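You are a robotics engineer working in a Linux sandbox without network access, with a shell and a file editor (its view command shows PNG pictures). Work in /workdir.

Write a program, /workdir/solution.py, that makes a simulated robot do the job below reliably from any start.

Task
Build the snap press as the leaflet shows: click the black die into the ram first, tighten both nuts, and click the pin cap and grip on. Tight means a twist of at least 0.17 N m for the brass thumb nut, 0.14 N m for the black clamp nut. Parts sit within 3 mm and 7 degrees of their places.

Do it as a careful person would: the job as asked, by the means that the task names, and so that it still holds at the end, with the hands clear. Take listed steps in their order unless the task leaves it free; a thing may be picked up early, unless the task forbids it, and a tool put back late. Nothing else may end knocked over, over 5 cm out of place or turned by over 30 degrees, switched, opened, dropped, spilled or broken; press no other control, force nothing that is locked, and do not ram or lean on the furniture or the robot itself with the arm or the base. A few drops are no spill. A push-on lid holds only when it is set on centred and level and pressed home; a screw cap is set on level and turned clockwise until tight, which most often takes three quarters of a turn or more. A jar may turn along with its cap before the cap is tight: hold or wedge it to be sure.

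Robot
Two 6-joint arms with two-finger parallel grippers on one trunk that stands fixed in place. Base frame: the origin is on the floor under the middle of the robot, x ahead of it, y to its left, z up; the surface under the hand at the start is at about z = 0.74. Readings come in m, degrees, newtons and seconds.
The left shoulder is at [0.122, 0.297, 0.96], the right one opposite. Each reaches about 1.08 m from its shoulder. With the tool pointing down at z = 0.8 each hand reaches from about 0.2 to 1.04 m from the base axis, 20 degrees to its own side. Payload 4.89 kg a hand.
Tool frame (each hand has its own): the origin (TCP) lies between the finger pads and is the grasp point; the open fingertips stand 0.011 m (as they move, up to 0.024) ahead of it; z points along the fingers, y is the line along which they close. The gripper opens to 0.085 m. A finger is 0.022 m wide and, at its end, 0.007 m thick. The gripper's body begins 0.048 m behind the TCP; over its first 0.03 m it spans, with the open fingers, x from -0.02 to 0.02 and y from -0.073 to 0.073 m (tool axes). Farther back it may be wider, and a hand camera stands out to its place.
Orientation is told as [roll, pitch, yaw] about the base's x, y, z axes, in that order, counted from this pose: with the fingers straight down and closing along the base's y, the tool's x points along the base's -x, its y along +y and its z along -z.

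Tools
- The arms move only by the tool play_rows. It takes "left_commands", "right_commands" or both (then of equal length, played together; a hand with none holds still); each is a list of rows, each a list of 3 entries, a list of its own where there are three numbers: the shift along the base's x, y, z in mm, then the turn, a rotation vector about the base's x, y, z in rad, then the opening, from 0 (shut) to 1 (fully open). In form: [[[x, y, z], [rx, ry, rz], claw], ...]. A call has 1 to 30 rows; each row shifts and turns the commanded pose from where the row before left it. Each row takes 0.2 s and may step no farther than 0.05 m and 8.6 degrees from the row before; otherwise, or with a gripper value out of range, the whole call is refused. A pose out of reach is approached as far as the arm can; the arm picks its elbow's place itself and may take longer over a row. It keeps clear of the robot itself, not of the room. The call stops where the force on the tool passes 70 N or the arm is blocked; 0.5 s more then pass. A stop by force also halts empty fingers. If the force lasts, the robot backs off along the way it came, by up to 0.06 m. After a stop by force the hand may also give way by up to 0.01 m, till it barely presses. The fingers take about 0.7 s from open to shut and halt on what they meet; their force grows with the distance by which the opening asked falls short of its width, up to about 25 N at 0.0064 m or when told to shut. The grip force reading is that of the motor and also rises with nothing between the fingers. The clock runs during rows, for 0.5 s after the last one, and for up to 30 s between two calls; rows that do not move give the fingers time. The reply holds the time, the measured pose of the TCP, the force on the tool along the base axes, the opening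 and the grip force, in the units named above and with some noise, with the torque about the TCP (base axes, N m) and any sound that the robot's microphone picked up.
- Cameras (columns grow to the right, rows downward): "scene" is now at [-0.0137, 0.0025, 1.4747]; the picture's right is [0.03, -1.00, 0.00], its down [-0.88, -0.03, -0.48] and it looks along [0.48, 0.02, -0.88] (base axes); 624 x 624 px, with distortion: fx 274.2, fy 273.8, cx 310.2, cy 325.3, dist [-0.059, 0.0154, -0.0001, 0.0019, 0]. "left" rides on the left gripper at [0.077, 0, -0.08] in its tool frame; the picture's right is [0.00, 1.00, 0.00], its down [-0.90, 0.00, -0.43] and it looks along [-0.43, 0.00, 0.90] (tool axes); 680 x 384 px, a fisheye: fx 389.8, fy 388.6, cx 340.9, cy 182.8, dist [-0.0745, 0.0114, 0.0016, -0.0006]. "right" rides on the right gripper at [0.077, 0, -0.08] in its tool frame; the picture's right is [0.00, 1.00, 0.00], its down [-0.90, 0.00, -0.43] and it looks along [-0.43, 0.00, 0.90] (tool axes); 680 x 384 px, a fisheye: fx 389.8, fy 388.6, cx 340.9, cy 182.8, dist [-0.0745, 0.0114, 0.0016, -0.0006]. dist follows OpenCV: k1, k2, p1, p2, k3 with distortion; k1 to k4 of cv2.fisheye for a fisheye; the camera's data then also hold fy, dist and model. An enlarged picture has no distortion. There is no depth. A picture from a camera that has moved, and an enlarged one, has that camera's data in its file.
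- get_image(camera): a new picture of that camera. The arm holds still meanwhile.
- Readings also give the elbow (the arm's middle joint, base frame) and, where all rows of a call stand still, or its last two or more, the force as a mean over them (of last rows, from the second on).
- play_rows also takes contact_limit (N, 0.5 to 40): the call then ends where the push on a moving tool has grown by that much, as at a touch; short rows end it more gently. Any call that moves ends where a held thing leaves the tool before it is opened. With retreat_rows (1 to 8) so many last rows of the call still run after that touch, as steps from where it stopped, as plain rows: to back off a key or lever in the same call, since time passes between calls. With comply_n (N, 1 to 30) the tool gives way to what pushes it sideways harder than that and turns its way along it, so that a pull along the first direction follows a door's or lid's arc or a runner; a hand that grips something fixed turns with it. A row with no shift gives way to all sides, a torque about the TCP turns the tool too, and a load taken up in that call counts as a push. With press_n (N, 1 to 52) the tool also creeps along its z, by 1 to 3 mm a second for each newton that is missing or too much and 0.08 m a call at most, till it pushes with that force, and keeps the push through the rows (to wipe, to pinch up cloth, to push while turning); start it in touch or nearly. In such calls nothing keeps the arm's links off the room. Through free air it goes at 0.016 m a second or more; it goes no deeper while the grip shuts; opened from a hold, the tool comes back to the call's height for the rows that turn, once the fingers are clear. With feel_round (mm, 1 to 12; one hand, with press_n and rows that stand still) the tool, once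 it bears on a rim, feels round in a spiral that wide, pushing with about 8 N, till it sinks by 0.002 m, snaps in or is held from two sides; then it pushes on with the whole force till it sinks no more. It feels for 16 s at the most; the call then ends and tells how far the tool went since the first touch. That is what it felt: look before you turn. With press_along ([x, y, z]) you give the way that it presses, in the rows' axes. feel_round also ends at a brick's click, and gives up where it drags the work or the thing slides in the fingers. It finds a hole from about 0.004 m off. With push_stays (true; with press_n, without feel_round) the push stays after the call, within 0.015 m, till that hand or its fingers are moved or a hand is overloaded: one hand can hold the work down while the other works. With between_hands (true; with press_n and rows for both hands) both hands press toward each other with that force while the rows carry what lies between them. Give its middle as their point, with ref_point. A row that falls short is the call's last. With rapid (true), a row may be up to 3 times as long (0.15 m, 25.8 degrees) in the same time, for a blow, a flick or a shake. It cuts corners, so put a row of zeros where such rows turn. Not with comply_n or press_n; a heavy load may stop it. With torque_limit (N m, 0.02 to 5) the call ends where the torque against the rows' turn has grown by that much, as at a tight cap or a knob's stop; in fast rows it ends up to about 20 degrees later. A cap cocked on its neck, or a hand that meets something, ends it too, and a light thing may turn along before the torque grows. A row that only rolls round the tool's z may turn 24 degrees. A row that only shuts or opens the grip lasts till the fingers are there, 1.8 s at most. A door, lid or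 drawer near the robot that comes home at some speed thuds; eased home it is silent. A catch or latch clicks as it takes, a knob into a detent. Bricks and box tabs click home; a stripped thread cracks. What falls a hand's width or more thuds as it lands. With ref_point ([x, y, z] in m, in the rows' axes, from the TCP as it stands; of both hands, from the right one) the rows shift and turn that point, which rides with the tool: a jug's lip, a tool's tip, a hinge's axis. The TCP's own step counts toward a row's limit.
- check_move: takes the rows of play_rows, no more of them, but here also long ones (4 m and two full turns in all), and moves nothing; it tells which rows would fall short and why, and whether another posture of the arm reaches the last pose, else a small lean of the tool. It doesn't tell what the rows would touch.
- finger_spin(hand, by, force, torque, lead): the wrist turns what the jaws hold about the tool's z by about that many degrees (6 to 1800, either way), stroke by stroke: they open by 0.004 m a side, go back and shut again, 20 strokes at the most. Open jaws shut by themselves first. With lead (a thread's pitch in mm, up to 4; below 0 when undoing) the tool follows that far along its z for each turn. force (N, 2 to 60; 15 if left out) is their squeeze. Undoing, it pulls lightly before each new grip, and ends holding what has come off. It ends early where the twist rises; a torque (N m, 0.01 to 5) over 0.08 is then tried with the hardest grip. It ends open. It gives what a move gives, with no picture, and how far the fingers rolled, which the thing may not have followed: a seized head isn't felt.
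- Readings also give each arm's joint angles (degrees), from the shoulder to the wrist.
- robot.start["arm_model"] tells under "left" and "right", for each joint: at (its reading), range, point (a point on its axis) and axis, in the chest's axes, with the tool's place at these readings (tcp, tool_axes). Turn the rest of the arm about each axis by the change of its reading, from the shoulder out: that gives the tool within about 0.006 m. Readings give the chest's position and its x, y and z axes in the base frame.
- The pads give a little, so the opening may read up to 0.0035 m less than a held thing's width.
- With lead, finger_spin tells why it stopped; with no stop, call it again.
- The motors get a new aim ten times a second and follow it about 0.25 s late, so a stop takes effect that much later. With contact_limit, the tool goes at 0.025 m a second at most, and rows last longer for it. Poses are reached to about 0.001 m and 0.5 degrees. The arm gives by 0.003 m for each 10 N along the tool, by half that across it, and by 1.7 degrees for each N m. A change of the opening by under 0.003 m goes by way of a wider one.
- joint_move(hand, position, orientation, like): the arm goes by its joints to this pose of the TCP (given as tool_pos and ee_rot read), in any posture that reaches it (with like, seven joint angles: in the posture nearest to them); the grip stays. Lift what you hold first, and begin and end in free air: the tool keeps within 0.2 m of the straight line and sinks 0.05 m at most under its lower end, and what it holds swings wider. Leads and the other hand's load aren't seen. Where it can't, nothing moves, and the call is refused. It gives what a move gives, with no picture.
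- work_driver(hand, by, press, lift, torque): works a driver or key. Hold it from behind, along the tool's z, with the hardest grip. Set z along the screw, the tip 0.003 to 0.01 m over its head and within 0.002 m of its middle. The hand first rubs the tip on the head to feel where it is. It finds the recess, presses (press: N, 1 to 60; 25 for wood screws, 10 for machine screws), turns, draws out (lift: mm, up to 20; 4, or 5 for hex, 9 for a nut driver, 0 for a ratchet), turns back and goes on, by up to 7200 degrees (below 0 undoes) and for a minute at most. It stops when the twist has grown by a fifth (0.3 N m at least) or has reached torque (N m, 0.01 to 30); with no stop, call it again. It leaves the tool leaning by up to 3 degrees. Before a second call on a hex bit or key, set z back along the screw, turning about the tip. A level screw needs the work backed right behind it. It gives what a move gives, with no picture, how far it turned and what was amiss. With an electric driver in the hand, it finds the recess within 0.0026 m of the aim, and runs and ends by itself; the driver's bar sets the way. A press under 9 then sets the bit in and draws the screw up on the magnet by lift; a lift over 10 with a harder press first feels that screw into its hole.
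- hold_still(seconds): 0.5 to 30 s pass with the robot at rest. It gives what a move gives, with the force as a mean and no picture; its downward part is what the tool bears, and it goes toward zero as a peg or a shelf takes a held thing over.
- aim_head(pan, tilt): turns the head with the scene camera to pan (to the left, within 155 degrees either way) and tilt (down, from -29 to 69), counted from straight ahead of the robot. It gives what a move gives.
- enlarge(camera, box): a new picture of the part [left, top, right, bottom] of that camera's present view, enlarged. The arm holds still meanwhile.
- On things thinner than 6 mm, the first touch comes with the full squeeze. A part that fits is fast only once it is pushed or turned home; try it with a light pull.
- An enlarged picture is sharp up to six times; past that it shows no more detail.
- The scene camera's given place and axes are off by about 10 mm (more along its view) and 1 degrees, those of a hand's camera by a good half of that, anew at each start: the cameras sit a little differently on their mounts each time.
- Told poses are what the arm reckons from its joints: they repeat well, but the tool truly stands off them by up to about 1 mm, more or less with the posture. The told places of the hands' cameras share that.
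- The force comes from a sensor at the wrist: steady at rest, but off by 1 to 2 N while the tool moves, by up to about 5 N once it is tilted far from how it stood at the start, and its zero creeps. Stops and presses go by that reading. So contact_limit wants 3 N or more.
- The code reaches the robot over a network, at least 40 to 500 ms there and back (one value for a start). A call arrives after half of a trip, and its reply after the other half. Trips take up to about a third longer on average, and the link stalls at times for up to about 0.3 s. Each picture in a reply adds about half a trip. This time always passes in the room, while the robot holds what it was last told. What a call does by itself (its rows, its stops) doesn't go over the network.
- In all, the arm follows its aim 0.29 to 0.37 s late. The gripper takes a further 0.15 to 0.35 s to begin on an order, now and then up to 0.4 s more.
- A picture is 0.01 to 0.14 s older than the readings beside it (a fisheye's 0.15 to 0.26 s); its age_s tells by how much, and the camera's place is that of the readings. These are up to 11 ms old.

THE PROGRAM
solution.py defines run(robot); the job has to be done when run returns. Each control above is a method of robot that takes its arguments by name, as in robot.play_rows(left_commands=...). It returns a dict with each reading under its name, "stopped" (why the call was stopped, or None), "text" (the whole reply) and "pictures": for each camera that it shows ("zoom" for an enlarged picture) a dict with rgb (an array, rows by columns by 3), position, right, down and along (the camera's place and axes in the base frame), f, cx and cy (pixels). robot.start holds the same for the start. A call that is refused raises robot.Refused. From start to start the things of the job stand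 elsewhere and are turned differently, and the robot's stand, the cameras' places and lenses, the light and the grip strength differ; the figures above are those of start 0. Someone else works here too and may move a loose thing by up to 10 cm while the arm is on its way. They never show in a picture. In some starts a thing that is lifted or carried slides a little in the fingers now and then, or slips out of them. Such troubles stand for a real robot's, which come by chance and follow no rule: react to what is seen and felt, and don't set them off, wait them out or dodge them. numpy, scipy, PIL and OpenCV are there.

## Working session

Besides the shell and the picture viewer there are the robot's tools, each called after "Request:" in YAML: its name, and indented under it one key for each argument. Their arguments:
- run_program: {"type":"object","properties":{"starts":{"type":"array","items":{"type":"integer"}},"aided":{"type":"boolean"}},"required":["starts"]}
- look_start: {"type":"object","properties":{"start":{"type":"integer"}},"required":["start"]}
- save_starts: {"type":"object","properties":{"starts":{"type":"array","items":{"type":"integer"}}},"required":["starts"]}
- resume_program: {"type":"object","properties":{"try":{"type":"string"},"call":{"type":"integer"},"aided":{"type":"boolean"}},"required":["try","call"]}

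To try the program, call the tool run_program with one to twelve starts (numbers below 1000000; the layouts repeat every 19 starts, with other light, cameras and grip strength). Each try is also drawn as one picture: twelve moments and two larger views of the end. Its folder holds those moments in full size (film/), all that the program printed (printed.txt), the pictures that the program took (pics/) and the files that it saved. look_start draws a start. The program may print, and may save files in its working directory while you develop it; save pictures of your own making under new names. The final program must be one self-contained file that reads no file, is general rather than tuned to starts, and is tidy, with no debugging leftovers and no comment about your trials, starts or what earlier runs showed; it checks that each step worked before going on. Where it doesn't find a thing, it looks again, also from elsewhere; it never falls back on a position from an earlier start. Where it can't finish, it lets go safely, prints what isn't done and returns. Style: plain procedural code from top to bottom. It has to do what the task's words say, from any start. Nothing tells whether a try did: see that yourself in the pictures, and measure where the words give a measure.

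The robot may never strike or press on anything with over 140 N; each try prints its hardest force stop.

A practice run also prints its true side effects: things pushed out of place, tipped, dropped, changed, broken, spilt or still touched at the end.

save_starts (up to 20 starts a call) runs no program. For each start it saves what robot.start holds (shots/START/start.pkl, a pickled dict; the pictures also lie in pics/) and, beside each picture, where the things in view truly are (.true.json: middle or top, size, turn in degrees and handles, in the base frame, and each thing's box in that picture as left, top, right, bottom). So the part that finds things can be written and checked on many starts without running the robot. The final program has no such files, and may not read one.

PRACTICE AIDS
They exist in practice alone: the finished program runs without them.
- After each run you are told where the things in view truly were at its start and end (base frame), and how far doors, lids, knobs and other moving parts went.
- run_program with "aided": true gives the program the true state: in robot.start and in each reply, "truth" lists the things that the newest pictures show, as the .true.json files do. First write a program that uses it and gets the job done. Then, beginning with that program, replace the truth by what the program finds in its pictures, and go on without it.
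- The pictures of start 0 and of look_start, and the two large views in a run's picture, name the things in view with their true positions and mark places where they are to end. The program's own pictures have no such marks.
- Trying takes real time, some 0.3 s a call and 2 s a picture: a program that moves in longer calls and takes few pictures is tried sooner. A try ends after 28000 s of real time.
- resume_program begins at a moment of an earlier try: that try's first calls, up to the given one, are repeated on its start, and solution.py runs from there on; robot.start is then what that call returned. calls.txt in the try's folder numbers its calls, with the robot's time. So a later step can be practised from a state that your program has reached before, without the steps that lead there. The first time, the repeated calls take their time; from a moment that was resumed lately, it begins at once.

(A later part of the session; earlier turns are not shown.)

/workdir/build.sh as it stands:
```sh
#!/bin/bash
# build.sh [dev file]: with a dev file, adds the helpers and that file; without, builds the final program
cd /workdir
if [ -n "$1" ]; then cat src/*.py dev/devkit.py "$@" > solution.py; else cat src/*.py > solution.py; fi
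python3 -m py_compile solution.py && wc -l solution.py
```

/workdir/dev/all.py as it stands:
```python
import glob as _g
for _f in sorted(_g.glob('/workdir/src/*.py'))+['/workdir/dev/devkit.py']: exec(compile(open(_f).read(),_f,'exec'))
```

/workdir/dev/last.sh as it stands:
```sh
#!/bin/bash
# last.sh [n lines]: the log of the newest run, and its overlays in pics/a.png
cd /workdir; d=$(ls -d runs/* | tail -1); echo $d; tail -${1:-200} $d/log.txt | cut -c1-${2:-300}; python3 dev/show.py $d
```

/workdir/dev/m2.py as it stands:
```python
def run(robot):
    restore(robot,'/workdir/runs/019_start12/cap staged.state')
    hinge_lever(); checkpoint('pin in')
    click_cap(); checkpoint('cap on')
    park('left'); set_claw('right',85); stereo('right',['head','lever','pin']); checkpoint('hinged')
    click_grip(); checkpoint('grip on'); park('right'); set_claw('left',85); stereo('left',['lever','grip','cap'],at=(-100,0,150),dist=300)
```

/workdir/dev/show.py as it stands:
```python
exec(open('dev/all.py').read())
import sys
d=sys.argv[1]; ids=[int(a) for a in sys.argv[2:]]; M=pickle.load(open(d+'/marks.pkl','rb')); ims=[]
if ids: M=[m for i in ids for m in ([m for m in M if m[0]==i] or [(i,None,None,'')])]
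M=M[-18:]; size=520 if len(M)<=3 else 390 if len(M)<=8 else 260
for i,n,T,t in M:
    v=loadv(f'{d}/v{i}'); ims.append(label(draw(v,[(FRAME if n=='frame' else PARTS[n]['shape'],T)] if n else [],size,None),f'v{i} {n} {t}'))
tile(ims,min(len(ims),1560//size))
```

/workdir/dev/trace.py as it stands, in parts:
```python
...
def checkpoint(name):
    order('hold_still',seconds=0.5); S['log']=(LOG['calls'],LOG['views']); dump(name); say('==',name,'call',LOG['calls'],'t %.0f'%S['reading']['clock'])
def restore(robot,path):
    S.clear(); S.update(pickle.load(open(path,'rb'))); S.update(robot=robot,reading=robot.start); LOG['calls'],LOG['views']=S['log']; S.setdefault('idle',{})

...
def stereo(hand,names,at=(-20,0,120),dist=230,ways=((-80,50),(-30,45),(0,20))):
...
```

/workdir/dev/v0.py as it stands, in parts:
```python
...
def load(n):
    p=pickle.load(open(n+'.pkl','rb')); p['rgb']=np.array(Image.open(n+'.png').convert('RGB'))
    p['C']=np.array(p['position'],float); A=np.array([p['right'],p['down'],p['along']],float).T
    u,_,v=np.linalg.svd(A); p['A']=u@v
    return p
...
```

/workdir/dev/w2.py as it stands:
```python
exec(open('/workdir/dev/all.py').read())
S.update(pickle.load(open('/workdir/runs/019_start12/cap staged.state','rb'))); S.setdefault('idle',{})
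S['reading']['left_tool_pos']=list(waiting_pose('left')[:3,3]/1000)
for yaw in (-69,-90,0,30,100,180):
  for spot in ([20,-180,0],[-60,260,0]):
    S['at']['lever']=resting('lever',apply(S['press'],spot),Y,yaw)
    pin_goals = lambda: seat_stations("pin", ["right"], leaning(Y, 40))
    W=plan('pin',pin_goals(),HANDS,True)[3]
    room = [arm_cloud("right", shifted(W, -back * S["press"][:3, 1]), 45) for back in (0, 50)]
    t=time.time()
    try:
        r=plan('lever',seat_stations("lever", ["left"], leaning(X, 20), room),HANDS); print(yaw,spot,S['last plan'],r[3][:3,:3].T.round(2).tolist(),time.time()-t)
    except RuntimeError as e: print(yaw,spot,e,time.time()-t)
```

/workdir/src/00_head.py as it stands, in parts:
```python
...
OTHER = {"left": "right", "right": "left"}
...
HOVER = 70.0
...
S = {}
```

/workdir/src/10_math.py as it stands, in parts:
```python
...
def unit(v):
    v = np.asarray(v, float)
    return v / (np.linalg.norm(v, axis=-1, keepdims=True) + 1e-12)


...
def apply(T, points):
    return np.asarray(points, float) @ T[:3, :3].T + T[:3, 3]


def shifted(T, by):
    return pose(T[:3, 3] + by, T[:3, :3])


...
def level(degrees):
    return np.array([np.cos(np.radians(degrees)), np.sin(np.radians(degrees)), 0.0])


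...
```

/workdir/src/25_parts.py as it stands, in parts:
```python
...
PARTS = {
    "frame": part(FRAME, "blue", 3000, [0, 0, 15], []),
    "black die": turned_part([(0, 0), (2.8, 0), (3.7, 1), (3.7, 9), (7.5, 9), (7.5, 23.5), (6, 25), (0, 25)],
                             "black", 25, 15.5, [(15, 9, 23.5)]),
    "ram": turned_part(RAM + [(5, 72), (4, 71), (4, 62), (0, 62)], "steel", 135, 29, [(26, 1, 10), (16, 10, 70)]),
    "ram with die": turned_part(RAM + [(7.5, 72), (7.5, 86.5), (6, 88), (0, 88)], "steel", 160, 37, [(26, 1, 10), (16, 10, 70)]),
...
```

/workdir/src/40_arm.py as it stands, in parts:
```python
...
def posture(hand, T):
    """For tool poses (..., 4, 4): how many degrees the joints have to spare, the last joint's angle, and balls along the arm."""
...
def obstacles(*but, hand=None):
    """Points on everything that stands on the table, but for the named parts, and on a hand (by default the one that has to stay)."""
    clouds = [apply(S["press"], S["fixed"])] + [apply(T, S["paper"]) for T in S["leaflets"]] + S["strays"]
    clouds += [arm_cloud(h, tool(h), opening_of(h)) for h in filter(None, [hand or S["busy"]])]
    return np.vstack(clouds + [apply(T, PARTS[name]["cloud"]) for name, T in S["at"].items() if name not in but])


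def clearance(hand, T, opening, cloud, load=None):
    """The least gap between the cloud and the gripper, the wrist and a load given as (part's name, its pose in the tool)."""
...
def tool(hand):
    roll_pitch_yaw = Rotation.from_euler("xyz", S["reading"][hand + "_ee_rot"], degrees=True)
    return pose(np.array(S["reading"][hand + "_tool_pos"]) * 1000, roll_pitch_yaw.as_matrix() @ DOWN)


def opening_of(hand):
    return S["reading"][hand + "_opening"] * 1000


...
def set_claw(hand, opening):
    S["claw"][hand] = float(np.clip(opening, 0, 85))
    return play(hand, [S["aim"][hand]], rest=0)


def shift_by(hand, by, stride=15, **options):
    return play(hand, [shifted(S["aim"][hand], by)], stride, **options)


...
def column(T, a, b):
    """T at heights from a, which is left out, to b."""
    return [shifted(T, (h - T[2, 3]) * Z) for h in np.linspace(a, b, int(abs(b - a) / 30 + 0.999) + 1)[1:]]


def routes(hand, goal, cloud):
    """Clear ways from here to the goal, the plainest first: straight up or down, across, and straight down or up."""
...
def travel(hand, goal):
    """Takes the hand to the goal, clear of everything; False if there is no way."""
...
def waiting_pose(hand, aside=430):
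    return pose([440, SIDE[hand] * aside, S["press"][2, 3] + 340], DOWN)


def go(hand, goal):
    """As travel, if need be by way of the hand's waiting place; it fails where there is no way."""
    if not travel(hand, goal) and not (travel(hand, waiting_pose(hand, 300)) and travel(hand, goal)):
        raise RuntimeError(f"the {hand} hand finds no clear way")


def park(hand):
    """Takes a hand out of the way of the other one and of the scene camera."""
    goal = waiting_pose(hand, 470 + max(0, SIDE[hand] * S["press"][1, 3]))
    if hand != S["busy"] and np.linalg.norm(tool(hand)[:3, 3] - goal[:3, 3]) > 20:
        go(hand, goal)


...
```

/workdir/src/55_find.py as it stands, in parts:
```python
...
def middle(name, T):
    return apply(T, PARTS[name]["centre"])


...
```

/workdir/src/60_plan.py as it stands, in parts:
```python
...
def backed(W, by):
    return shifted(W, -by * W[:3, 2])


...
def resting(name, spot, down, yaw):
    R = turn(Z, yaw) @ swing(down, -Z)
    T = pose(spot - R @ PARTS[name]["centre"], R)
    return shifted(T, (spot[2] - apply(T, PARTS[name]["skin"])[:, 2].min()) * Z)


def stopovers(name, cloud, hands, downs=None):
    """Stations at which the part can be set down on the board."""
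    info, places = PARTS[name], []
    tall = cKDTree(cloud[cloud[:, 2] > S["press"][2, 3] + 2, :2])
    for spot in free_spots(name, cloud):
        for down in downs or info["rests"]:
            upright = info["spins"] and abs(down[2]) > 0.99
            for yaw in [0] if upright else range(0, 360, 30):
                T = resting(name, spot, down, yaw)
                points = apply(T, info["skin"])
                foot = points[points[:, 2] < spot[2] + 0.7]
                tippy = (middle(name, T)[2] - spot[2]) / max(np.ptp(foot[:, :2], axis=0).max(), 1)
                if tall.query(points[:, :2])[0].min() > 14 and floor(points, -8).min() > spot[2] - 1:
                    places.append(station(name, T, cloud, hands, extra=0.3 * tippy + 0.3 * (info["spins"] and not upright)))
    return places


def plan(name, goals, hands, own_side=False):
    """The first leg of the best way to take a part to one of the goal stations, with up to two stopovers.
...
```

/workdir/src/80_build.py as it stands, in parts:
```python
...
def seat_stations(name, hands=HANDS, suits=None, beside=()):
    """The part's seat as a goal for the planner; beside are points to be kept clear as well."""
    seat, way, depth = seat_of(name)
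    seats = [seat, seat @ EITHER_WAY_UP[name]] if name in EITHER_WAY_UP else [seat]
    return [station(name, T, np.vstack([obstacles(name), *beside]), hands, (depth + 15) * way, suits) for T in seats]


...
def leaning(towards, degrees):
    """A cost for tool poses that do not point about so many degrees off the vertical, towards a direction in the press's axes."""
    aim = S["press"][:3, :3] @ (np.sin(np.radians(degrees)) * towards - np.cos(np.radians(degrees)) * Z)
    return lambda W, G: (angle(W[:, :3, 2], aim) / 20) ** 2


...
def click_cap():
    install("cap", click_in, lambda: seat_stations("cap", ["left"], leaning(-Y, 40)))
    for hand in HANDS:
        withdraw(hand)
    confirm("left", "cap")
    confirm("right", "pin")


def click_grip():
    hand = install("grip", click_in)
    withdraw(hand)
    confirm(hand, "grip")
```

```bash
cd /workdir && python3 - <<'E'
def sub(f,a,b,n=1):
    s=open(f).read(); assert s.count(a)>=1,(f,a); open(f,'w').write(s.replace(a,b,n))
sub('src/60_plan.py','''                if tall.query(points[:, :2])[0].min() > 14 and''','''                if tippy < 3 and tall.query(points[:, :2])[0].min() > 14 and''')
E
cat >> dev/w2.py <<'E'
for n in PARTS:
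    if n!='frame':
        o=[]
        for d in PARTS[n]['rests']:
            T=resting(n,np.array([0,0,0.]),d,0); p=apply(T,PARTS[n]['skin']); f=p[p[:,2]<0.7]; o.append((d.round(2).tolist(),round(middle(n,T)[2]/max(np.ptp(f[:,:2],axis=0).max(),1),1).item()))
        print(n,o)
E
python3 dev/w2.py
```

```text
-69 [20, -180, 0] (31.4, [('left', 0), ('left', 0), ('left', 30), ('left', 90)]) [[-1.0, 0.0, -0.0], [0.0, 1.0, 0.0], [0.0, 0.0, -1.0]] 2.3925206661224365
-69 [-60, 260, 0] (28.4, [('left', 30), ('left', 90)]) [[0.87, -0.5, 0.01], [0.02, -0.0, -1.0], [0.5, 0.87, 0.01]] 0.8905763626098633
-90 [20, -180, 0] (31.4, [('left', 0), ('left', 0), ('left', 30), ('left', 90)]) [[-1.0, 0.0, -0.0], [0.0, 1.0, 0.0], [0.0, 0.0, -1.0]] 1.2440226078033447
-90 [-60, 260, 0] (28.8, [('left', 30), ('left', 90)]) [[0.87, -0.5, 0.01], [0.02, -0.0, -1.0], [0.5, 0.87, 0.01]] 1.0801622867584229
0 [20, -180, 0] (31.4, [('right', 0), ('right', 0), ('left', 30), ('left', 90)]) [[-0.87, -0.5, -0.0], [-0.5, 0.87, 0.0], [0.0, 0.0, -1.0]] 1.243908166885376
0 [-60, 260, 0] (28.4, [('left', 30), ('left', 90)]) [[0.87, -0.5, 0.01], [0.02, -0.0, -1.0], [0.5, 0.87, 0.01]] 0.7766458988189697
30 [20, -180, 0] (31.4, [('right', 0), ('right', 0), ('left', 30), ('left', 90)]) [[-0.87, -0.5, -0.0], [-0.5, 0.87, 0.0], [0.0, 0.0, -1.0]] 1.4111087322235107
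30 [-60, 260, 0] (28.4, [('left', 30), ('left', 90)]) [[0.87, -0.5, 0.01], [0.02, -0.0, -1.0], [0.5, 0.87, 0.01]] 0.8615479469299316
100 [20, -180, 0] (31.4, [('left', 0), ('left', 0), ('left', 30), ('left', 90)]) [[-0.5, 0.87, 0.0], [0.87, 0.5, -0.0], [-0.0, 0.0, -1.0]] 1.3735408782958984
100 [-60, 260, 0] (28.8, [('left', 30), ('left', 90)]) [[0.87, -0.5, 0.01], [0.02, -0.0, -1.0], [0.5, 0.87, 0.01]] 1.0232696533203125
180 [20, -180, 0] (31.4, [('left', 0), ('left', 0), ('left', 30), ('left', 90)]) [[-0.5, 0.87, 0.0], [0.87, 0.5, -0.0], [-0.0, 0.0, -1.0]] 1.3749847412109375
180 [-60, 260, 0] (31.4, [('left', 0), ('left', 0), ('left', 30), ('left', 90)]) [[-0.5, 0.87, 0.0], [0.87, 0.5, -0.0], [-0.0, 0.0, -1.0]] 1.2967121601104736
black die [([1.0, 0.0, 0.0], 0.5), ([0.0, 0.0, 1.0], 0.8), ([0.0, 0.0, -1.0], 2.8)]
ram [([1.0, 0.0, 0.08], 0.2), ([0.0, 0.0, -1.0], 1.2), ([0.0, 0.0, 1.0], 3.1)]
ram with die [([1.0, 0.0, 0.07], 0.1), ([0.0, 0.0, -1.0], 1.5), ([0.0, 0.0, 1.0], 4.1)]
brass die [([0.0, 0.0, 1.0], 0.4), ([1.0, 0.0, -0.0], 1.0), ([0.88, 0.0, -0.47], 0.8), ([0.0, 0.0, -1.0], 1.9)]
edge guide [([-0.0, -0.0, -1.0], 0.0), ([0.52, 0.0, 0.85], 0.1), ([-1.0, -0.0, -0.0], 0.4)]
thumb nut [([0.0, 0.0, 1.0], 0.3), ([0.0, 0.0, -1.0], 0.7), ([1.0, 0.0, -0.0], 1.2), ([0.81, 0.0, -0.59], 1.5)]
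head [([-0.04, -1.0, -0.0], 0.2), ([-0.04, 1.0, -0.0], 0.2), ([0.0, 0.0, -1.0], 0.2), ([0.6, 0.0, 0.8], 0.5), ([-0.77, 0.0, 0.64], 0.8), ([1.0, 0.0, 0.0], 1.7)]
clamp nut [([0.0, 0.0, 1.0], 0.3), ([0.0, 0.0, -1.0], 0.4), ([1.0, 0.0, -0.0], 1.4)]
spring [([1.0, 0.0, -0.0], 0.4), ([0.0, 0.0, -1.0], 0.6), ([0.0, 0.0, 1.0], 0.6)]
lever [([0.0, 1.0, -0.0], 0.0), ([0.0, -1.0, 0.0], 0.0), ([-0.0, 0.0, 1.0], 0.1), ([0.0, -0.0, -1.0], 0.1), ([-1.0, 0.0, -0.0], 6.3), ([1.0, -0.0, 0.0], 11.3)]
pin [([0.99, 0.0, -0.17], 0.3), ([0.0, 0.0, 1.0], 0.9), ([0.0, 0.0, -1.0], 8.4)]
cap [([0.0, 0.0, 1.0], 0.5), ([0.0, 0.0, -1.0], 0.4), ([1.0, 0.0, -0.0], 0.7)]
grip [([1.0, 0.0, 0.0], 0.2), ([0.0, 0.0, 1.0], 1.5), ([0.0, 0.0, -1.0], 1.3)]
```

```bash
cd /workdir && ./build.sh dev/trace.py dev/m2.py
```

```text
1978 solution.py
```

Request:
resume_program:
  try: "019_start12"
  call: 251

```text
start 12: the program crashed; ended at 620 s after 77 calls; force stops 0; side effects: sp pin is still touched; picture: runs/023_start12/film.png
truly, at the start (base frame, m): brass die middle [0.528, 0.069, 0.761], turned -43.0 degrees; edge guide middle [0.336, -0.008, 0.76], turned 119.0 degrees; press head middle [0.555, 0.212, 0.796], turned 124.0 degrees; return spring middle [0.509, 0.376, 0.763], turned 155.0 degrees; ram middle [0.616, 0.373, 0.785], turned 135.0 degrees; press lever middle [0.607, -0.232, 0.771], turned 0.0 degrees; pivot pin middle [0.507, -0.253, 0.767], turned -103.0 degrees; brass thumb nut middle [0.634, -0.359, 0.757], turned -168.0 degrees; black clamp nut middle [0.45, -0.289, 0.757], turned -152.0 degrees; black die middle [0.587, 0.309, 0.761], turned 136.0 degrees; lever grip middle [0.488, -0.414, 0.779], turned 157.0 degrees; pin cap middle [0.429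, -0.428, 0.757], turned -21.0 degrees; press frame middle [0.537, -0.05, 0.809], turned -90.0 degrees; snap press leaflet middle [0.782, -0.08, 0.873], turned -91.0 degrees; snap press kit board middle [0.507, -0.05, 0.755], turned -90.0 degrees
truly, at the end (base frame, m): brass die middle [0.487, -0.049, 0.779], turned -46.0 degrees; edge guide middle [0.528, -0.049, 0.779], turned -90.0 degrees; press head middle [0.538, -0.049, 0.87], turned -90.0 degrees; return spring middle [0.487, -0.049, 0.871], turned 114.0 degrees; ram middle [0.487, -0.049, 0.859], turned 60.0 degrees; press lever middle [0.452, -0.05, 0.902], turned -90.0 degrees; pivot pin middle [0.524, -0.052, 0.905], turned 22.0 degrees; brass thumb nut middle [0.634, -0.359, 0.757], turned -168.0 degrees; black clamp nut middle [0.45, -0.289, 0.757], turned -152.0 degrees; black die middle [0.488, -0.049, 0.82], turned 70.0 degrees; lever grip middle [0.488, -0.414, 0.779], turned 157.0 degrees; pin cap middle [0.525, 0.246, 0.757], turned 54.0 degrees; press frame middle [0.537, -0.05, 0.809], turned -90.0 degrees; snap press kit board middle [0.507, -0.05, 0.755], turned -90.0 degrees; snap press leaflet middle [0.782, -0.08, 0.873], turned -91.0 degrees
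== pin in call 328 t 620
Traceback (most recent call last):
  File "solution.py", line 1976, in run
    click_cap(); checkpoint('cap on')
    ~~~~~~~~~^^
  File "solution.py", line 1842, in click_cap
    install("cap", click_in, lambda: seat_stations("cap", ["left"], leaning(-Y, 40)))
    ~~~~~~~^^^^^^^^^^^^^^^^^^^^^^^^^^^^^^^^^^^^^^^^^^^^^^^^^^^^^^^^^^^^^^^^^^^^^^^^^^
  File "solution.py", line 1667, in install
    hand, W = bring(name, goals or (lambda: seat_stations(name)))
              ~~~~~^^^^^^^^^^^^^^^^^^^^^^^^^^^^^^^^^^^^^^^^^^^^^^
  File "solution.py", line 1531, in bring
    if take(hand, name, g, W):
       ~~~~^^^^^^^^^^^^^^^^^^
  File "solution.py", line 1481, in take
    if not seize(hand, name, g, W):
           ~~~~~^^^^^^^^^^^^^^^^^^
  File "solution.py", line 1455, in seize
    go(hand, backed(W, HOVER))
    ~~^^^^^^^^^^^^^^^^^^^^^^^^
  File "solution.py", line 783, in go
    raise RuntimeError(f"the {hand} hand finds no clear way")
RuntimeError: the left hand finds no clear way
```

```bash
cd /workdir && dev/last.sh 60 250
```

```text
runs/023_start12
  [251 473s] plan pin (3.1, [('right', 5), ('right', 15)]) 0.4s
  [251 473s] plan cap (8.3, [('right', 0), ('right', 0), ('left', 45), ('left', 45)]) 1.1s
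  [254 479s] loose cap v63 l 1.27 moved 0.5 [0.43 0.2  0.09] at [-107.47 -377.81    0.1 ] tilt 0.0
  [259 486s] in hand cap v64 l 1.27 mid [ 0.33  0.02 18.41] d [-0.25  0.02  0.01] [ 0.07 -0.74  0.01] op 19.9 Fz -0.9 tool [ 0.18  0.05 -0.15]
  [263 497s] in hand cap v65 l 1.24 mid [-0.92 -0.1  17.08] d [-1.25 -0.12 -1.32] [-0.02 -0.57 -0.01] op 19.9 Fz -1.0 tool [-0.48 -0.24 -0.27]
  [265 502s] play_rows right {'contact_limit': 3} at [-12.42 297.32  24.3 ] F [1.3 0.1 2.4] M [0.01 0.16 0.01] op 19.9 {}
  [268 505s] loose cap v66 l 1.26 moved 2.2 [-1.01 -0.91  1.68] at [-12.94 296.77   0.08] tilt 0.0
  [268 505s] plan cap (4.2, [('left', 45), ('left', 45)]) 0.2s
  [268 505s] plan lever (3.8, [('left', 0), ('left', 1)]) 3.3s
  [275 528s] loose lever v67 l 1.22 moved 1.1 [ 0.63  0.17 -0.64] at [  70.71 -109.83   21.2 ] tilt 0.1
  [280 536s] in hand lever v68 l 1.15 mid [-32.46  -0.13  25.51] d [-0.65 -0.13  0.19] [-0.02 -0.68  0.06] op 12.0 Fz -2.0 tool [ 0.17 -0.88  0.16]
  [280 536s] vantage lever [69.96 45.06 34.89] tool z [-0. -0. -1.] x [-1. -0.  0.]
  [283 542s] in hand lever v69 l 1.01 mid [-32.41  -0.16  25.42] d [ 0.05 -0.04 -0.09] [-0.04  0.75  0.13] op 12.0 Fz -1.7 tool [-0.36  0.14  0.15]
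  [284 542s] sight head v70 s 0.84 n 49 d seat [-0.18 -0.27 -0.02] [ 0.05 -0.03  0.14]
  [290 553s] play_rows left {'contact_limit': 4} at [-134.36    0.71  183.9 ] F [ 0.1 -1.1 -1.6] M [0.13 0.16 0.01] op 12.0 {'stopped': 'stopped in row 6 (left hand): the force on the too'}
  [295 561s] play_rows left {'contact_limit': 4} at [-134.56    0.8   183.3 ] F [-1.8 -0.4 -2.1] M [0.08 0.16 0.05] op 12.0 {'stopped': 'stopped in row 7 (left hand): the force on the too'}
  [300 570s] play_rows left {'contact_limit': 4} at [-130.06   -0.58  182.2 ] F [-0.3 -0.8 -1.3] M [0.1  0.02 0.02] op 12.0 {}
  [301 573s] play_rows left {'contact_limit': 8} at [-111.56   -0.54  182.4 ] F [ 0.3 -0.6 -2.2] M [0.08 0.08 0.02] op 12.0 {}
  [305 579s]   fit head v71 [-49.8   -0.06  73.6 ] d [ 0.58 -0.34 -0.09] [-0.04 -0.2   0.02]
  [305 579s]   fit lever v71 [-14.3    0.32 159.35] d [-0.35  0.02  0.66] [-0.   -0.06  0.01]
  [307 581s]   fit head v72 [-49.7   -0.17  73.52] d [ 0.1  -0.11 -0.08] [-0.01 -0.08 -0.04]
  [307 581s]   fit lever v72 [-13.14   0.18 155.24] d [ 0.26 -0.   -0.31] [0.   0.08 0.  ]
  [307 581s] plan pin (3.1, [('right', 5), ('right', 15)]) 0.5s
  [310 588s] loose pin v73 l 1.06 moved 1.1 [-0.86 -0.09 -0.01] at [ -36.28 -297.93    3.48] tilt 80.3
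  [315 595s] in hand pin v74 l 1.04 mid [12.85 -0.07 20.8 ] d [ 0.28 -0.07  0.02] [ 0.04  0.66 -0.17] op 19.6 Fz -2.1 tool [ 0.17  0.15 -0.19]
  [315 595s] vantage pin [45.   -0.05 35.  ] tool z [ 0.    0.25 -0.97] x [0.   0.97 0.25]
  [318 601s] in hand pin v75 l 1.13 mid [12.9  -0.06 21.39] d [0.05 0.01 0.59] [-0.04 -2.32  0.13] op 19.6 Fz -1.8 tool [ 0.52 -0.49 -0.03]
  [319 601s] sight head v76 s 0.75 n 207 d seat [-0.6   0.65  0.08] [ 0.09 -0.09 -0.25]
  [325 616s] play_rows right {'contact_limit': 7} at [-13.88 -32.39 173.  ] F [-0.2 -2.2 -1.2] M [ 0.12 -0.01  0.02] op 19.6 {'stopped': 'stopped in row 30 (right hand): the force on the t'}
  [325 616s] slid pin True off [ 0.12 -0.31  0.84] origin [-13.96  24.72 156.16] load [-0.59 -1.93  0.49]
== pin in call 328 t 620
  [328 620s] plan cap (4.2, [('left', 45), ('left', 45)]) 0.2s
```

```bash
cd /workdir && cat > dev/w3.py <<'E'
exec(open('/workdir/dev/all.py').read())
S.update(pickle.load(open('/workdir/runs/023_start12/pin in.state','rb')))
h,g,W,then,last=plan('cap',seat_stations("cap", ["left"], leaning(-Y, 40)),['left'],True)
print(W, then); S['claw']['left']=34
goal=backed(W,HOVER); cloud=obstacles(hand='right'); start=S['aim']['left']
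print(start, tool('right'))
for T in [start]+column(start,start[2,3],start[2,3]+150): print(T[2,3],clearance('left',T,34,cloud),clearance('left',T,34,obstacles()),posture('left',T)[:2])
for T in [goal]+column(goal,goal[2,3],goal[2,3]+200): print(T[2,3],clearance('left',T,34,cloud),posture('left',T)[:2])
print(len(list(routes('left',goal,cloud))),len(list(routes('left',waiting_pose('left',300),cloud))))
E
python3 dev/w3.py
```

```text
[[ -0.71  -0.    -0.71 533.1 ]
 [ -0.     1.    -0.   246.75]
 [  0.71   0.    -0.71 777.54]
 [  0.     0.     0.     1.  ]] [[  0.     1.    -0.   523.79]
 [  0.71  -0.    -0.71  -7.62]
 [ -0.71  -0.    -0.71 912.53]
 [  0.     0.     0.     1.  ]]
[[ -1.    -0.01   0.01 426.05]
 [ -0.01   1.     0.   -49.75]
 [ -0.01  -0.    -1.   973.54]
 [  0.     0.     0.     1.  ]] [[  0.     1.     0.   523.8 ]
 [  0.96  -0.     0.29 -82.4 ]
 [  0.29   0.    -0.96 922.8 ]
 [  0.     0.     0.     1.  ]]
973.5367117400123 9.928171604369663 9.928171604369663 (np.float64(62.92732336146449), np.float64(39.584974037631106))
1003.5367117400123 12.866305492139965 12.866305492139965 (np.float64(65.7212118016757), np.float64(39.584974037631106))
1033.5367117400124 1.957343024874291 1.957343024874291 (np.float64(68.81443654555123), np.float64(39.584974037631106))
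1063.5367117400124 0.0 0.0 (np.float64(69.4620592470154), np.float64(39.584974037631106))
1093.5367117400124 0.0 0.0 (np.float64(68.0679682775426), np.float64(39.584974037631106))
1123.5367117400124 5.4883589324764195 5.4883589324764195 (np.float64(64.0104413751272), np.float64(39.584974037631106))
827.0494781244978 61.75246259006366 (np.float64(60.77322341960931), np.float64(2.342829605268113))
855.6209066959264 66.4127421858129 (np.float64(59.52567716573974), np.float64(2.342829605268113))
884.192335267355 77.00497366438458 (np.float64(57.97929885934137), np.float64(2.342829605268113))
912.7637638387836 86.57726038681221 (np.float64(56.12619884478201), np.float64(2.342829605268113))
941.3351924102121 99.0 (np.float64(53.95509221399459), np.float64(2.342829605268113))
969.9066209816408 99.0 (np.float64(51.44997474390888), np.float64(2.342829605268113))
998.4780495530694 99.0 (np.float64(48.58817373610994), np.float64(2.342829605268113))
1027.049478124498 99.0 (np.float64(45.3373563065956), np.float64(2.342829605268113))
0 0
```

View /workdir/runs/023_start12/film.png

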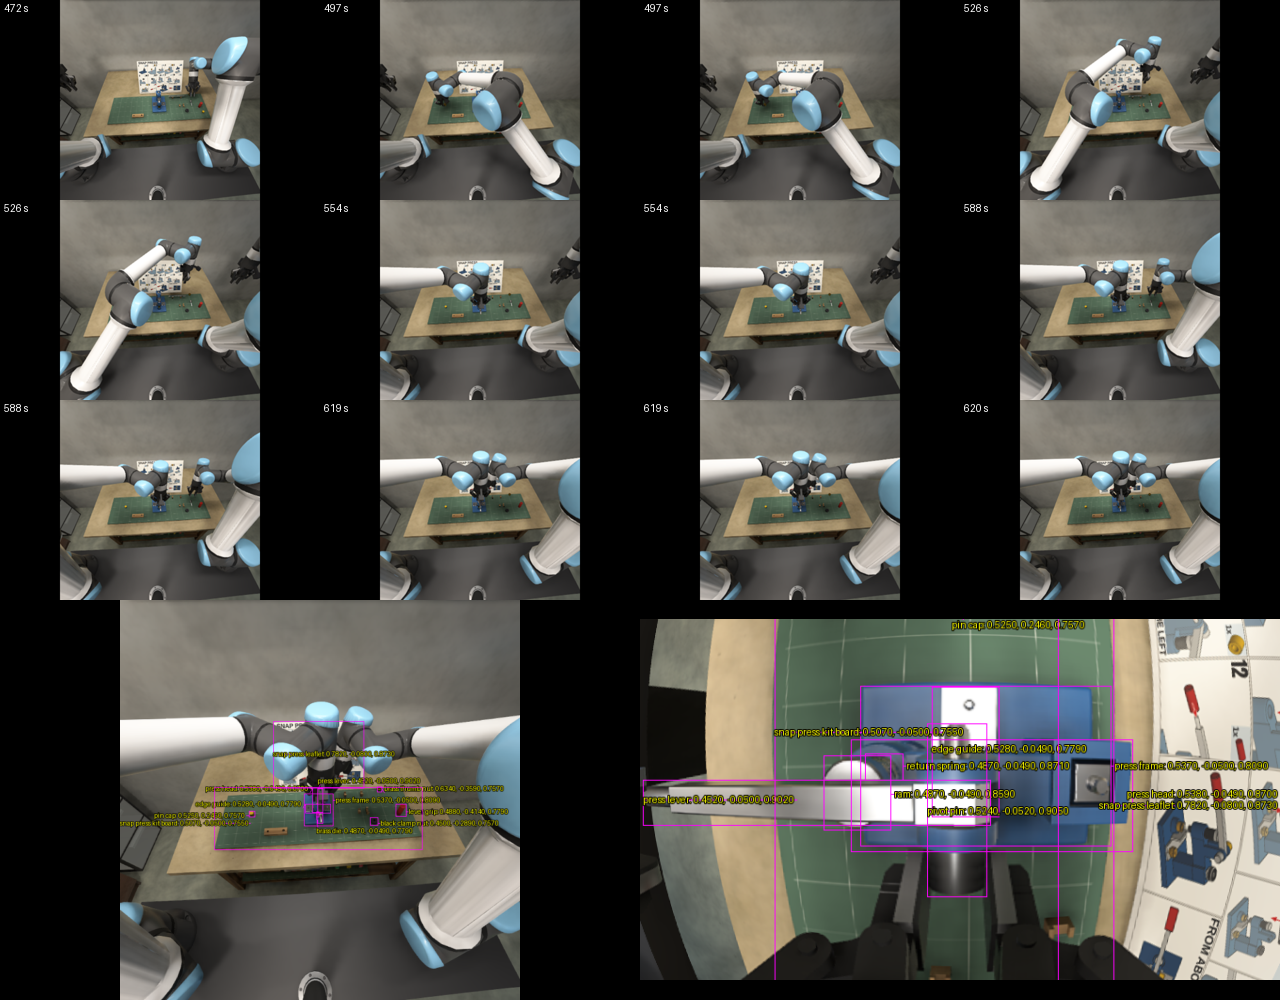

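```bash
cd /workdir && cat > dev/ed.py <<'E'
def sub(f,a,b,n=1):
    f='/workdir/'+f; s=open(f).read(); assert s.count(a)>=1,(f,a); assert n!=1 or s.count(a)==1,('many',f,a); open(f,'w').write(s.replace(a,b))
E
python3 - <<'E'
exec(open('/workdir/dev/ed.py').read())
sub('src/40_arm.py','''def go(hand, goal):
    """As travel, if need be by way of the hand's waiting place; it fails where there is no way."""
    if not travel(hand, goal) and not (travel(hand, waiting_pose(hand, 300)) and travel(hand, goal)):
        raise RuntimeError(f"the {hand} hand finds no clear way")
''','''def edge_away(hand):
    """Moves a hand that is hemmed in a little way, to where it has most room; False if it cannot."""
    start, cloud, opening = S["aim"][hand], obstacles(hand=OTHER[hand]), max(S["claw"][hand], opening_of(hand))
    room = lambda T: min(clearance(hand, T, opening, cloud, S["held"][hand]), 10 * posture(hand, T)[0] + 20)
    best = room(start), None
    for way in [Z, -start[:3, 2]] + [unit(level(yaw) + up * Z) for yaw in range(0, 360, 45) for up in (0, 0.7)]:
        gaps = [room(shifted(start, by * way)) for by in (0, 10, 25, 45, 70)]
        if min(gaps) > min(gaps[0], 6) - 1 and gaps[-1] > best[0]:
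            best = gaps[-1], way
    return best[1] is not None and not shift_by(hand, 70 * best[1], 20)["stopped"]


def go(hand, goal):
    """As travel, if need be after edging away or by way of the hand's waiting place; it fails where there is no way."""
    if not (travel(hand, goal) or (edge_away(hand) and travel(hand, goal)) or (travel(hand, waiting_pose(hand, 300)) and travel(hand, goal))):
        raise RuntimeError(f"the {hand} hand finds no clear way")
''')
E
cat > dev/m3.py <<'E'
def run(robot):
    restore(robot,'/workdir/runs/023_start12/pin in.state')
    click_cap(); checkpoint('cap on')
    park('left'); set_claw('right',85); stereo('right',['head','lever','pin']); checkpoint('hinged')
    click_grip(); checkpoint('grip on'); park('right'); set_claw('left',85); stereo('left',['lever','grip','cap'],at=(-100,0,150),dist=300)
E
./build.sh dev/trace.py dev/m3.py
```

```text
1989 solution.py
```

Request:
resume_program:
  try: "023_start12"
  call: 328

```text
start 12: the program crashed; ended at 619 s after 9 calls; force stops 0; side effects: none; picture: runs/024_start12/film.png
truly, at the start (base frame, m): brass die middle [0.528, 0.069, 0.761], turned -43.0 degrees; edge guide middle [0.336, -0.008, 0.76], turned 119.0 degrees; press head middle [0.555, 0.212, 0.796], turned 124.0 degrees; return spring middle [0.509, 0.376, 0.763], turned 155.0 degrees; ram middle [0.616, 0.373, 0.785], turned 135.0 degrees; press lever middle [0.607, -0.232, 0.771], turned 0.0 degrees; pivot pin middle [0.507, -0.253, 0.767], turned -103.0 degrees; brass thumb nut middle [0.634, -0.359, 0.757], turned -168.0 degrees; black clamp nut middle [0.45, -0.289, 0.757], turned -152.0 degrees; black die middle [0.587, 0.309, 0.761], turned 136.0 degrees; lever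 grip middle [0.488, -0.414, 0.779], turned 157.0 degrees; pin cap middle [0.429, -0.428, 0.757], turned -21.0 degrees; press frame middle [0.537, -0.05, 0.809], turned -90.0 degrees; snap press leaflet middle [0.782, -0.08, 0.873], turned -91.0 degrees; snap press kit board middle [0.507, -0.05, 0.755], turned -90.0 degrees
truly, at the end (base frame, m): brass die middle [0.487, -0.049, 0.779], turned -46.0 degrees; edge guide middle [0.528, -0.049, 0.779], turned -90.0 degrees; press head middle [0.538, -0.049, 0.87], turned -90.0 degrees; return spring middle [0.487, -0.049, 0.871], turned 114.0 degrees; ram middle [0.487, -0.049, 0.859], turned 61.0 degrees; press lever middle [0.579, -0.195, 0.755], turned -56.0 degrees; pivot pin middle [0.527, -0.347, 0.757], turned -179.0 degrees; brass thumb nut middle [0.634, -0.359, 0.757], turned -168.0 degrees; black clamp nut middle [0.45, -0.289, 0.757], turned -152.0 degrees; black die middle [0.488, -0.049, 0.82], turned 70.0 degrees; lever grip middle [0.488, -0.414, 0.779], turned 157.0 degrees; pin cap middle [0.525, 0.247, 0.757], turned 52.0 degrees; press frame middle [0.537, -0.05, 0.809], turned -90.0 degrees; snap press leaflet middle [0.782, -0.08, 0.873], turned -91.0 degrees; snap press kit board middle [0.507, -0.05, 0.755], turned -90.0 degrees
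Traceback (most recent call last):
  File "solution.py", line 1987, in run
    click_cap(); checkpoint('cap on')
    ~~~~~~~~~^^
  File "solution.py", line 1854, in click_cap
    install("cap", click_in, lambda: seat_stations("cap", ["left"], leaning(-Y, 40)))
    ~~~~~~~^^^^^^^^^^^^^^^^^^^^^^^^^^^^^^^^^^^^^^^^^^^^^^^^^^^^^^^^^^^^^^^^^^^^^^^^^^
  File "solution.py", line 1679, in install
    hand, W = bring(name, goals or (lambda: seat_stations(name)))
              ~~~~~^^^^^^^^^^^^^^^^^^^^^^^^^^^^^^^^^^^^^^^^^^^^^^
  File "solution.py", line 1543, in bring
    if take(hand, name, g, W):
       ~~~~^^^^^^^^^^^^^^^^^^
  File "solution.py", line 1493, in take
    if not seize(hand, name, g, W):
           ~~~~~^^^^^^^^^^^^^^^^^^
  File "solution.py", line 1467, in seize
    go(hand, backed(W, HOVER))
    ~~^^^^^^^^^^^^^^^^^^^^^^^^
  File "solution.py", line 794, in go
    if not (travel(hand, goal) or (edge_away(hand) and travel(hand, goal)) or (travel(hand, waiting_pose(hand, 300)) and travel(hand, goal))):
                                                                               ~~~~~~^^^^^^^^^^^^^^^^^^^^^^^^^^^^^^^
  File "solution.py", line 771, in travel
    raise RuntimeError(f"the {hand} hand stopped on its way: {reply['stopped']}")
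RuntimeError: the left hand stopped on its way: None
```

```bash
cd /workdir && ./build.sh dev/trace.py dev/m2.py
```

```text
1990 solution.py
```

Request:
resume_program:
  try: "019_start12"
  call: 251

```text
start 12: the program crashed; ended at 892 s after 248 calls; force stops 0; side effects: sp pin is still touched; sp pin cap is still touched; picture: runs/025_start12/film.png
truly, at the start (base frame, m): brass die middle [0.528, 0.069, 0.761], turned -43.0 degrees; edge guide middle [0.336, -0.008, 0.76], turned 119.0 degrees; press head middle [0.555, 0.212, 0.796], turned 124.0 degrees; return spring middle [0.509, 0.376, 0.763], turned 155.0 degrees; ram middle [0.616, 0.373, 0.785], turned 135.0 degrees; press lever middle [0.607, -0.232, 0.771], turned 0.0 degrees; pivot pin middle [0.507, -0.253, 0.767], turned -103.0 degrees; brass thumb nut middle [0.634, -0.359, 0.757], turned -168.0 degrees; black clamp nut middle [0.45, -0.289, 0.757], turned -152.0 degrees; black die middle [0.587, 0.309, 0.761], turned 136.0 degrees; lever grip middle [0.488, -0.414, 0.779], turned 157.0 degrees; pin cap middle [0.429, -0.428, 0.757], turned -21.0 degrees; press frame middle [0.537, -0.05, 0.809], turned -90.0 degrees; snap press leaflet middle [0.782, -0.08, 0.873], turned -91.0 degrees; snap press kit board middle [0.507, -0.05, 0.755], turned -90.0 degrees
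truly, at the end (base frame, m): brass die middle [0.488, -0.051, 0.779], turned -46.0 degrees; edge guide middle [0.528, -0.051, 0.779], turned -90.0 degrees; press head middle [0.538, -0.052, 0.871], turned -90.0 degrees; return spring middle [0.487, -0.052, 0.871], turned 114.0 degrees; ram middle [0.487, -0.052, 0.859], turned 60.0 degrees; press lever middle [0.452, -0.054, 0.902], turned -89.0 degrees; pivot pin middle [0.524, -0.056, 0.905], turned -101.0 degrees; brass thumb nut middle [0.634, -0.359, 0.757], turned -168.0 degrees; black clamp nut middle [0.45, -0.289, 0.757], turned -152.0 degrees; black die middle [0.488, -0.052, 0.82], turned 69.0 degrees; lever grip middle [0.488, -0.414, 0.779], turned 157.0 degrees; pin cap middle [0.524, -0.004, 0.908], turned 0.0 degrees; press frame middle [0.538, -0.052, 0.809], turned -90.0 degrees; snap press kit board middle [0.507, -0.05, 0.755], turned -90.0 degrees; snap press leaflet middle [0.782, -0.08, 0.873], turned -91.0 degrees
== pin in call 315 t 604
Traceback (most recent call last):
  File "solution.py", line 1988, in run
    click_cap(); checkpoint('cap on')
    ~~~~~~~~~^^
  File "solution.py", line 1854, in click_cap
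    install("cap", click_in, lambda: seat_stations("cap", ["left"], leaning(-Y, 40)))
    ~~~~~~~^^^^^^^^^^^^^^^^^^^^^^^^^^^^^^^^^^^^^^^^^^^^^^^^^^^^^^^^^^^^^^^^^^^^^^^^^^
  File "solution.py", line 1698, in install
    raise RuntimeError(f"the {name} does not go into its place")
RuntimeError: the cap does not go into its place
```

```bash
cd /workdir && ls runs | tail -3 && sed -n '/== pin in/,$p' runs/025_start12/log.txt | cut -c1-240 | head -48; python3 dev/show.py runs/025_start12
```

```text
023_start12
024_start12
025_start12
== pin in call 315 t 604
  [315 604s] plan cap (4.2, [('left', 45), ('left', 45)]) 0.2s
  [319 610s] loose cap v77 l 1.20 moved 0.1 [-0.02  0.04 -0.04] at [-12.39 296.99   0.06] tilt 0.0
  [324 618s] in hand cap v78 l 1.10 mid [-7.72  0.04 18.85] d [ 0.07  0.04 -0.02] [ 0.01 -0.03  0.  ] op 19.9 Fz -1.6 tool [ 0.19  0.04 -0.1 ]
  [324 618s] vantage cap [45.   -0.13 35.  ] tool z [-0.   -0.71 -0.71] x [ 0.    0.71 -0.71]
  [327 624s] in hand cap v79 l 1.30 mid [-8.08  0.09 18.28] d [-0.36  0.05 -0.57] [0.01 0.67 0.01] op 19.9 Fz -0.2 tool [0.05 0.36 0.15]
  [328 624s] sight head v80 s 0.86 n 231 d seat [ 0.84  0.38 -0.21] [-0.04 -0.11  0.06]
  [334 636s] play_rows left {'contact_limit': 10} at [-13.97  41.81 163.2 ] F [ 0.4 -1.7  0.5] M [-0.13  0.14 -0.15] op 19.9 {'stopped': 'stopped in row 13 (left hand): the force on the to', 'heard': 'snap'}
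  [334 636s] slid cap True off [-0.63 -0.58  1.05] origin [-13.87  14.3  156.19] load [-0.63 -0.76  2.14]
  [335 637s] play_rows left {'contact_limit': 4} at [-13.77  42.32 162.8 ] F [ 0.2 -1.6 -0.5] M [-0.08  0.03 -0.03] op 19.9 {'stopped': 'stopped in row 4 (left hand): the force on the too'}
  [337 640s] play_rows left {'contact_limit': 3} at [-13.87  42.21 163.1 ] F [ 0.6 -0.5 -0.5] M [-0.17  0.03 -0.02] op 19.9 {}
  [337 640s] fast False
  [338 642s] play_rows left {'press_n': 15, 'press_along': [-0.0019, -1.0, 0.0002]} at [-13.56  39.52 163.4 ] F [-1.05 12.11  0.23] M [ 0.09  0.15 -0.17] op 19.9 {}
  [342 647s] play_rows left {'contact_limit': 4} at [-14.17  41.21 164.1 ] F [ 1.1 -1.2 -3.9] M [ 0.08  0.06 -0.07] op 19.9 {'stopped': 'stopped in row 4 (left hand): the force on the too'}
  [344 650s] play_rows left {'contact_limit': 3} at [-14.07  41.11 164.  ] F [ 0.8 -0.1 -5.6] M [ 0.06  0.05 -0.07] op 19.9 {}
  [344 650s] fast False
  [345 652s] play_rows left {'press_n': 20, 'press_along': [-0.0019, -1.0, 0.0002]} at [-13.76  39.22 164.5 ] F [-0.49 16.93 -4.12] M [ 0.24  0.12 -0.14] op 19.9 {}
  [349 658s] play_rows left {'contact_limit': 4} at [-13.97  40.91 164.2 ] F [ 0.4 -0.7 -4.5] M [ 0.03  0.02 -0.06] op 19.9 {'stopped': 'stopped in row 6 (left hand): the force on the too'}
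  [351 661s] play_rows left {'contact_limit': 3} at [-13.87  40.61 164.3 ] F [ 0.8  2.2 -7.5] M [ 0.13  0.03 -0.05] op 19.9 {}
  [351 661s] fast False
  [352 664s] play_rows left {} at [-14.44  68.21 165.4 ] F [ 1.4 -1.4 -0.9] M [-0.01  0.1  -0.12] op 19.9 {'heard': 'pop'}
  [352 664s] vantage cap [45.   -0.07 35.17] tool z [ 0.   -0.71 -0.7 ] x [ 0.    0.7  -0.71]
  [355 666s] in hand cap v81 l 1.30 mid [-7.49  0.18 18.35] d [0.59 0.09 0.07] [ 0.01 -0.13  0.01] op 19.9 Fz -1.0 tool [ 0.13  0.19 -0.22]
  [356 666s] sight head v82 s 0.86 n 233 d seat [-0.01 -0.53  0.17] [ 0.1  -0.   -0.02]
  [362 678s] play_rows left {'contact_limit': 10} at [-13.47  40.72 163.3 ] F [ 0.7  0.1 -0.6] M [ 0.01  0.09 -0.09] op 19.9 {'stopped': 'stopped in row 12 (left hand): the force on the to'}
  [362 678s] slid cap True off [-0.   -0.75  0.38] origin [-13.25  13.6  155.69] load [-0.16  0.28  0.11]
  [363 680s] play_rows left {'contact_limit': 4} at [-13.27  44.32 163.4 ] F [ 0.9 -1.6 -1.2] M [-0.04  0.11 -0.12] op 19.9 {}
  [365 683s] play_rows left {'contact_limit': 3} at [-13.57  40.92 163.2 ] F [ 1.1 -0.7 -0.5] M [ 0.   0.1 -0.1] op 19.9 {}
  [365 683s] fast False
  [366 685s] play_rows left {'press_n': 15, 'press_along': [-0.0023, -1.0, -0.0016]} at [-13.16  39.12 163.8 ] F [-0.4  12.73  0.42] M [0.05 0.02 0.02] op 19.9 {}
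  [370 691s] play_rows left {'contact_limit': 4} at [-13.77  41.02 164.1 ] F [ 0.  -0.4 -2.2] M [-0.02  0.    0.  ] op 19.9 {'stopped': 'stopped in row 5 (left hand): the force on the too'}
  [372 694s] play_rows left {'contact_limit': 3} at [-13.76  40.32 163.9 ] F [ 0.7  1.8 -3.1] M [-0.07  0.06 -0.06] op 19.9 {}
  [372 694s] fast False
  [373 696s] play_rows left {'press_n': 20, 'press_along': [-0.0023, -1.0, -0.0016]} at [-13.16  38.82 164.4 ] F [-2.47 16.59 -1.86] M [ 0.05  0.08 -0.08] op 19.9 {}
  [377 702s] play_rows left {'contact_limit': 4} at [-13.57  41.02 164.3 ] F [ 0.5 -0.4 -2.7] M [ 0.02  0.05 -0.07] op 19.9 {'stopped': 'stopped in row 6 (left hand): the force on the too'}
  [379 706s] play_rows left {'contact_limit': 3} at [-13.86  40.21 164.5 ] F [ 0.6 -0.5 -4.3] M [ 0.05  0.04 -0.04] op 19.9 {'stopped': 'stopped in row 3 (left hand): the force on the too'}
  [379 706s] fast False
  [380 708s] vantage cap [45.   -0.08 35.27] tool z [ 0.   -0.71 -0.7 ] x [ 0.01  0.7  -0.71]
  [383 710s] in hand cap v83 l 1.31 mid [-7.34  0.19 18.19] d [ 0.15  0.01 -0.16] [-0.    0.06 -0.  ] op 19.9 Fz -0.8 tool [ 0.16  0.06 -0.13]
  [384 710s] sight head v84 s 0.86 n 235 d seat [-0.07 -0.16 -0.07] [ 0.07 -0.02  0.03]
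  [390 722s] play_rows left {'contact_limit': 10} at [-13.76  39.82 163.6 ] F [-1.6  5.1 -0.1] M [ 0.01  0.04 -0.1 ] op 19.9 {}
  [393 726s] slid cap True off [-0.08 -0.2   1.15] origin [-13.4   13.99 156.39] load [-0.81 -0.01 -1.16]
  [394 728s] play_rows left {'contact_limit': 4} at [-13.68  44.42 163.8 ] F [ 0.3 -1.4 -1.3] M [-0.01  0.06 -0.07] op 19.9 {}
  [396 731s] play_rows left {'contact_limit': 3} at [-13.97  40.71 163.7 ] F [ 1.  -0.3 -1.6] M [-0.06  0.08 -0.06] op 19.9 {}
  [396 731s] fast False
  [397 733s] play_rows left {'press_n': 15, 'press_along': [-0.0017, -1.0, -0.0027]} at [-13.76  38.82 164.7 ] F [ 0.76 12.23 -1.04] M [ 0.03  0.1  -0.09] op 19.9 {}
  [401 739s] play_rows left {'contact_limit': 4} at [-13.87  41.01 164.2 ] F [ 0.3 -1.  -2.2] M [ 0.08  0.03 -0.04] op 19.9 {'stopped': 'stopped in row 6 (left hand): the force on the too'}
  [403 743s] play_rows left {'contact_limit': 3} at [-13.86  40.21 164.3 ] F [ 1.   0.3 -2.8] M [ 0.    0.08 -0.1 ] op 19.9 {'stopped': 'stopped in row 3 (left hand): the force on the too'}
```

```bash
cd /workdir && grep -rn "pop\|snap'" runs/*/log.txt runs/*/printed.txt | cut -c1-260 | head -20; sed -n '/== pin in/,$p' runs/025_start12/log.txt | grep "slid\|sight\|press_n" | cut -c1-200 | tail -16
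```

```text
runs/012_start12/log.txt:7:  [63 100s] play_rows left {'contact_limit': 8} at [ 77.85 423.85  98.6 ] F [-1.4 -0.5  7.2] M [-0.02  0.06  0.02] op 14.9 {'heard': 'snap'}
runs/012_start12/log.txt:25:  [75 126s] play_rows left {'contact_limit': 3} at [ 78.65 424.25  94.1 ] F [ 0.9 -0.9  2.1] M [0.08 0.03 0.02] op 14.9 {'stopped': 'stopped in row 4 (left hand): the force on the too', 'heard': 'pop'}
runs/025_start12/log.txt:36:  [334 636s] play_rows left {'contact_limit': 10} at [-13.97  41.81 163.2 ] F [ 0.4 -1.7  0.5] M [-0.13  0.14 -0.15] op 19.9 {'stopped': 'stopped in row 13 (left hand): the force on the to', 'heard': 'snap'}
runs/025_start12/log.txt:49:  [352 664s] play_rows left {} at [-14.44  68.21 165.4 ] F [ 1.4 -1.4 -0.9] M [-0.01  0.1  -0.12] op 19.9 {'heard': 'pop'}
  [384 710s] sight head v84 s 0.86 n 235 d seat [-0.07 -0.16 -0.07] [ 0.07 -0.02  0.03]
  [393 726s] slid cap True off [-0.08 -0.2   1.15] origin [-13.4   13.99 156.39] load [-0.81 -0.01 -1.16]
  [397 733s] play_rows left {'press_n': 15, 'press_along': [-0.0017, -1.0, -0.0027]} at [-13.76  38.82 164.7 ] F [ 0.76 12.23 -1.04] M [ 0.03  0.1  -0.09] op 19.9 {}
  [404 745s] play_rows left {'press_n': 20, 'press_along': [-0.0017, -1.0, -0.0027]} at [-13.66  38.02 165.  ] F [-0.78 16.82 -2.18] M [ 0.18  0.02 -0.05] op 19.9 {}
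  [415 759s] sight head v86 s 0.85 n 232 d seat [ 0.3  -0.78  0.25] [0.14 0.04 0.  ]
  [421 769s] slid cap True off [-0.44 -0.65  0.95] origin [-13.46  12.76 156.43] load [ 0.36  1.6  -1.16]
  [425 777s] play_rows left {'press_n': 15, 'press_along': [-0.0017, -1.0, -0.0051]} at [-13.16  38.12 164.8 ] F [-0.39 12.51 -1.29] M [ 0.03  0.06 -0.05] op 19.9 {}
  [432 788s] play_rows left {'press_n': 20, 'press_along': [-0.0017, -1.0, -0.0051]} at [-13.46  37.62 164.8 ] F [-0.32 17.03 -3.13] M [ 0.17  0.13 -0.17] op 19.9 {}
  [443 802s] sight head v88 s 0.85 n 233 d seat [-0.12 -0.56  0.16] [ 0.09 -0.01  0.04]
  [450 814s] slid cap True off [ 0.03 -0.46  1.13] origin [-13.11  12.39 156.77] load [-0.1   1.18 -1.85]
  [454 822s] play_rows left {'press_n': 15, 'press_along': [-0.0009, -1.0, -0.0066]} at [-13.26  37.62 164.8 ] F [-0.58 12.65 -0.96] M [ 0.1  0.1 -0.1] op 19.9 {}
  [461 833s] play_rows left {'press_n': 20, 'press_along': [-0.0009, -1.0, -0.0066]} at [-13.46  37.02 165.1 ] F [-1.91 16.23 -1.59] M [ 0.12  0.07 -0.09] op 19.9 {}
  [472 847s] sight head v90 s 0.85 n 232 d seat [ 0.48 -0.29 -0.23] [-0.01 -0.04  0.04]
  [481 862s] slid cap True off [-0.54  0.11  1.04] origin [-13.2   12.67 156.46] load [-1.27  0.42 -1.08]
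  [485 869s] play_rows left {'press_n': 15, 'press_along': [-0.0003, -1.0, -0.0064]} at [-13.56  37.22 164.8 ] F [ 0.44 11.55 -1.77] M [-0.04  0.08 -0.06] op 19.9 {}
  [492 880s] play_rows left {'press_n': 20, 'press_along': [-0.0003, -1.0, -0.0064]} at [-13.56  36.72 165.1 ] F [ 0.43 16.71 -3.17] M [ 0.11  0.12 -0.13] op 19.9 {}
```

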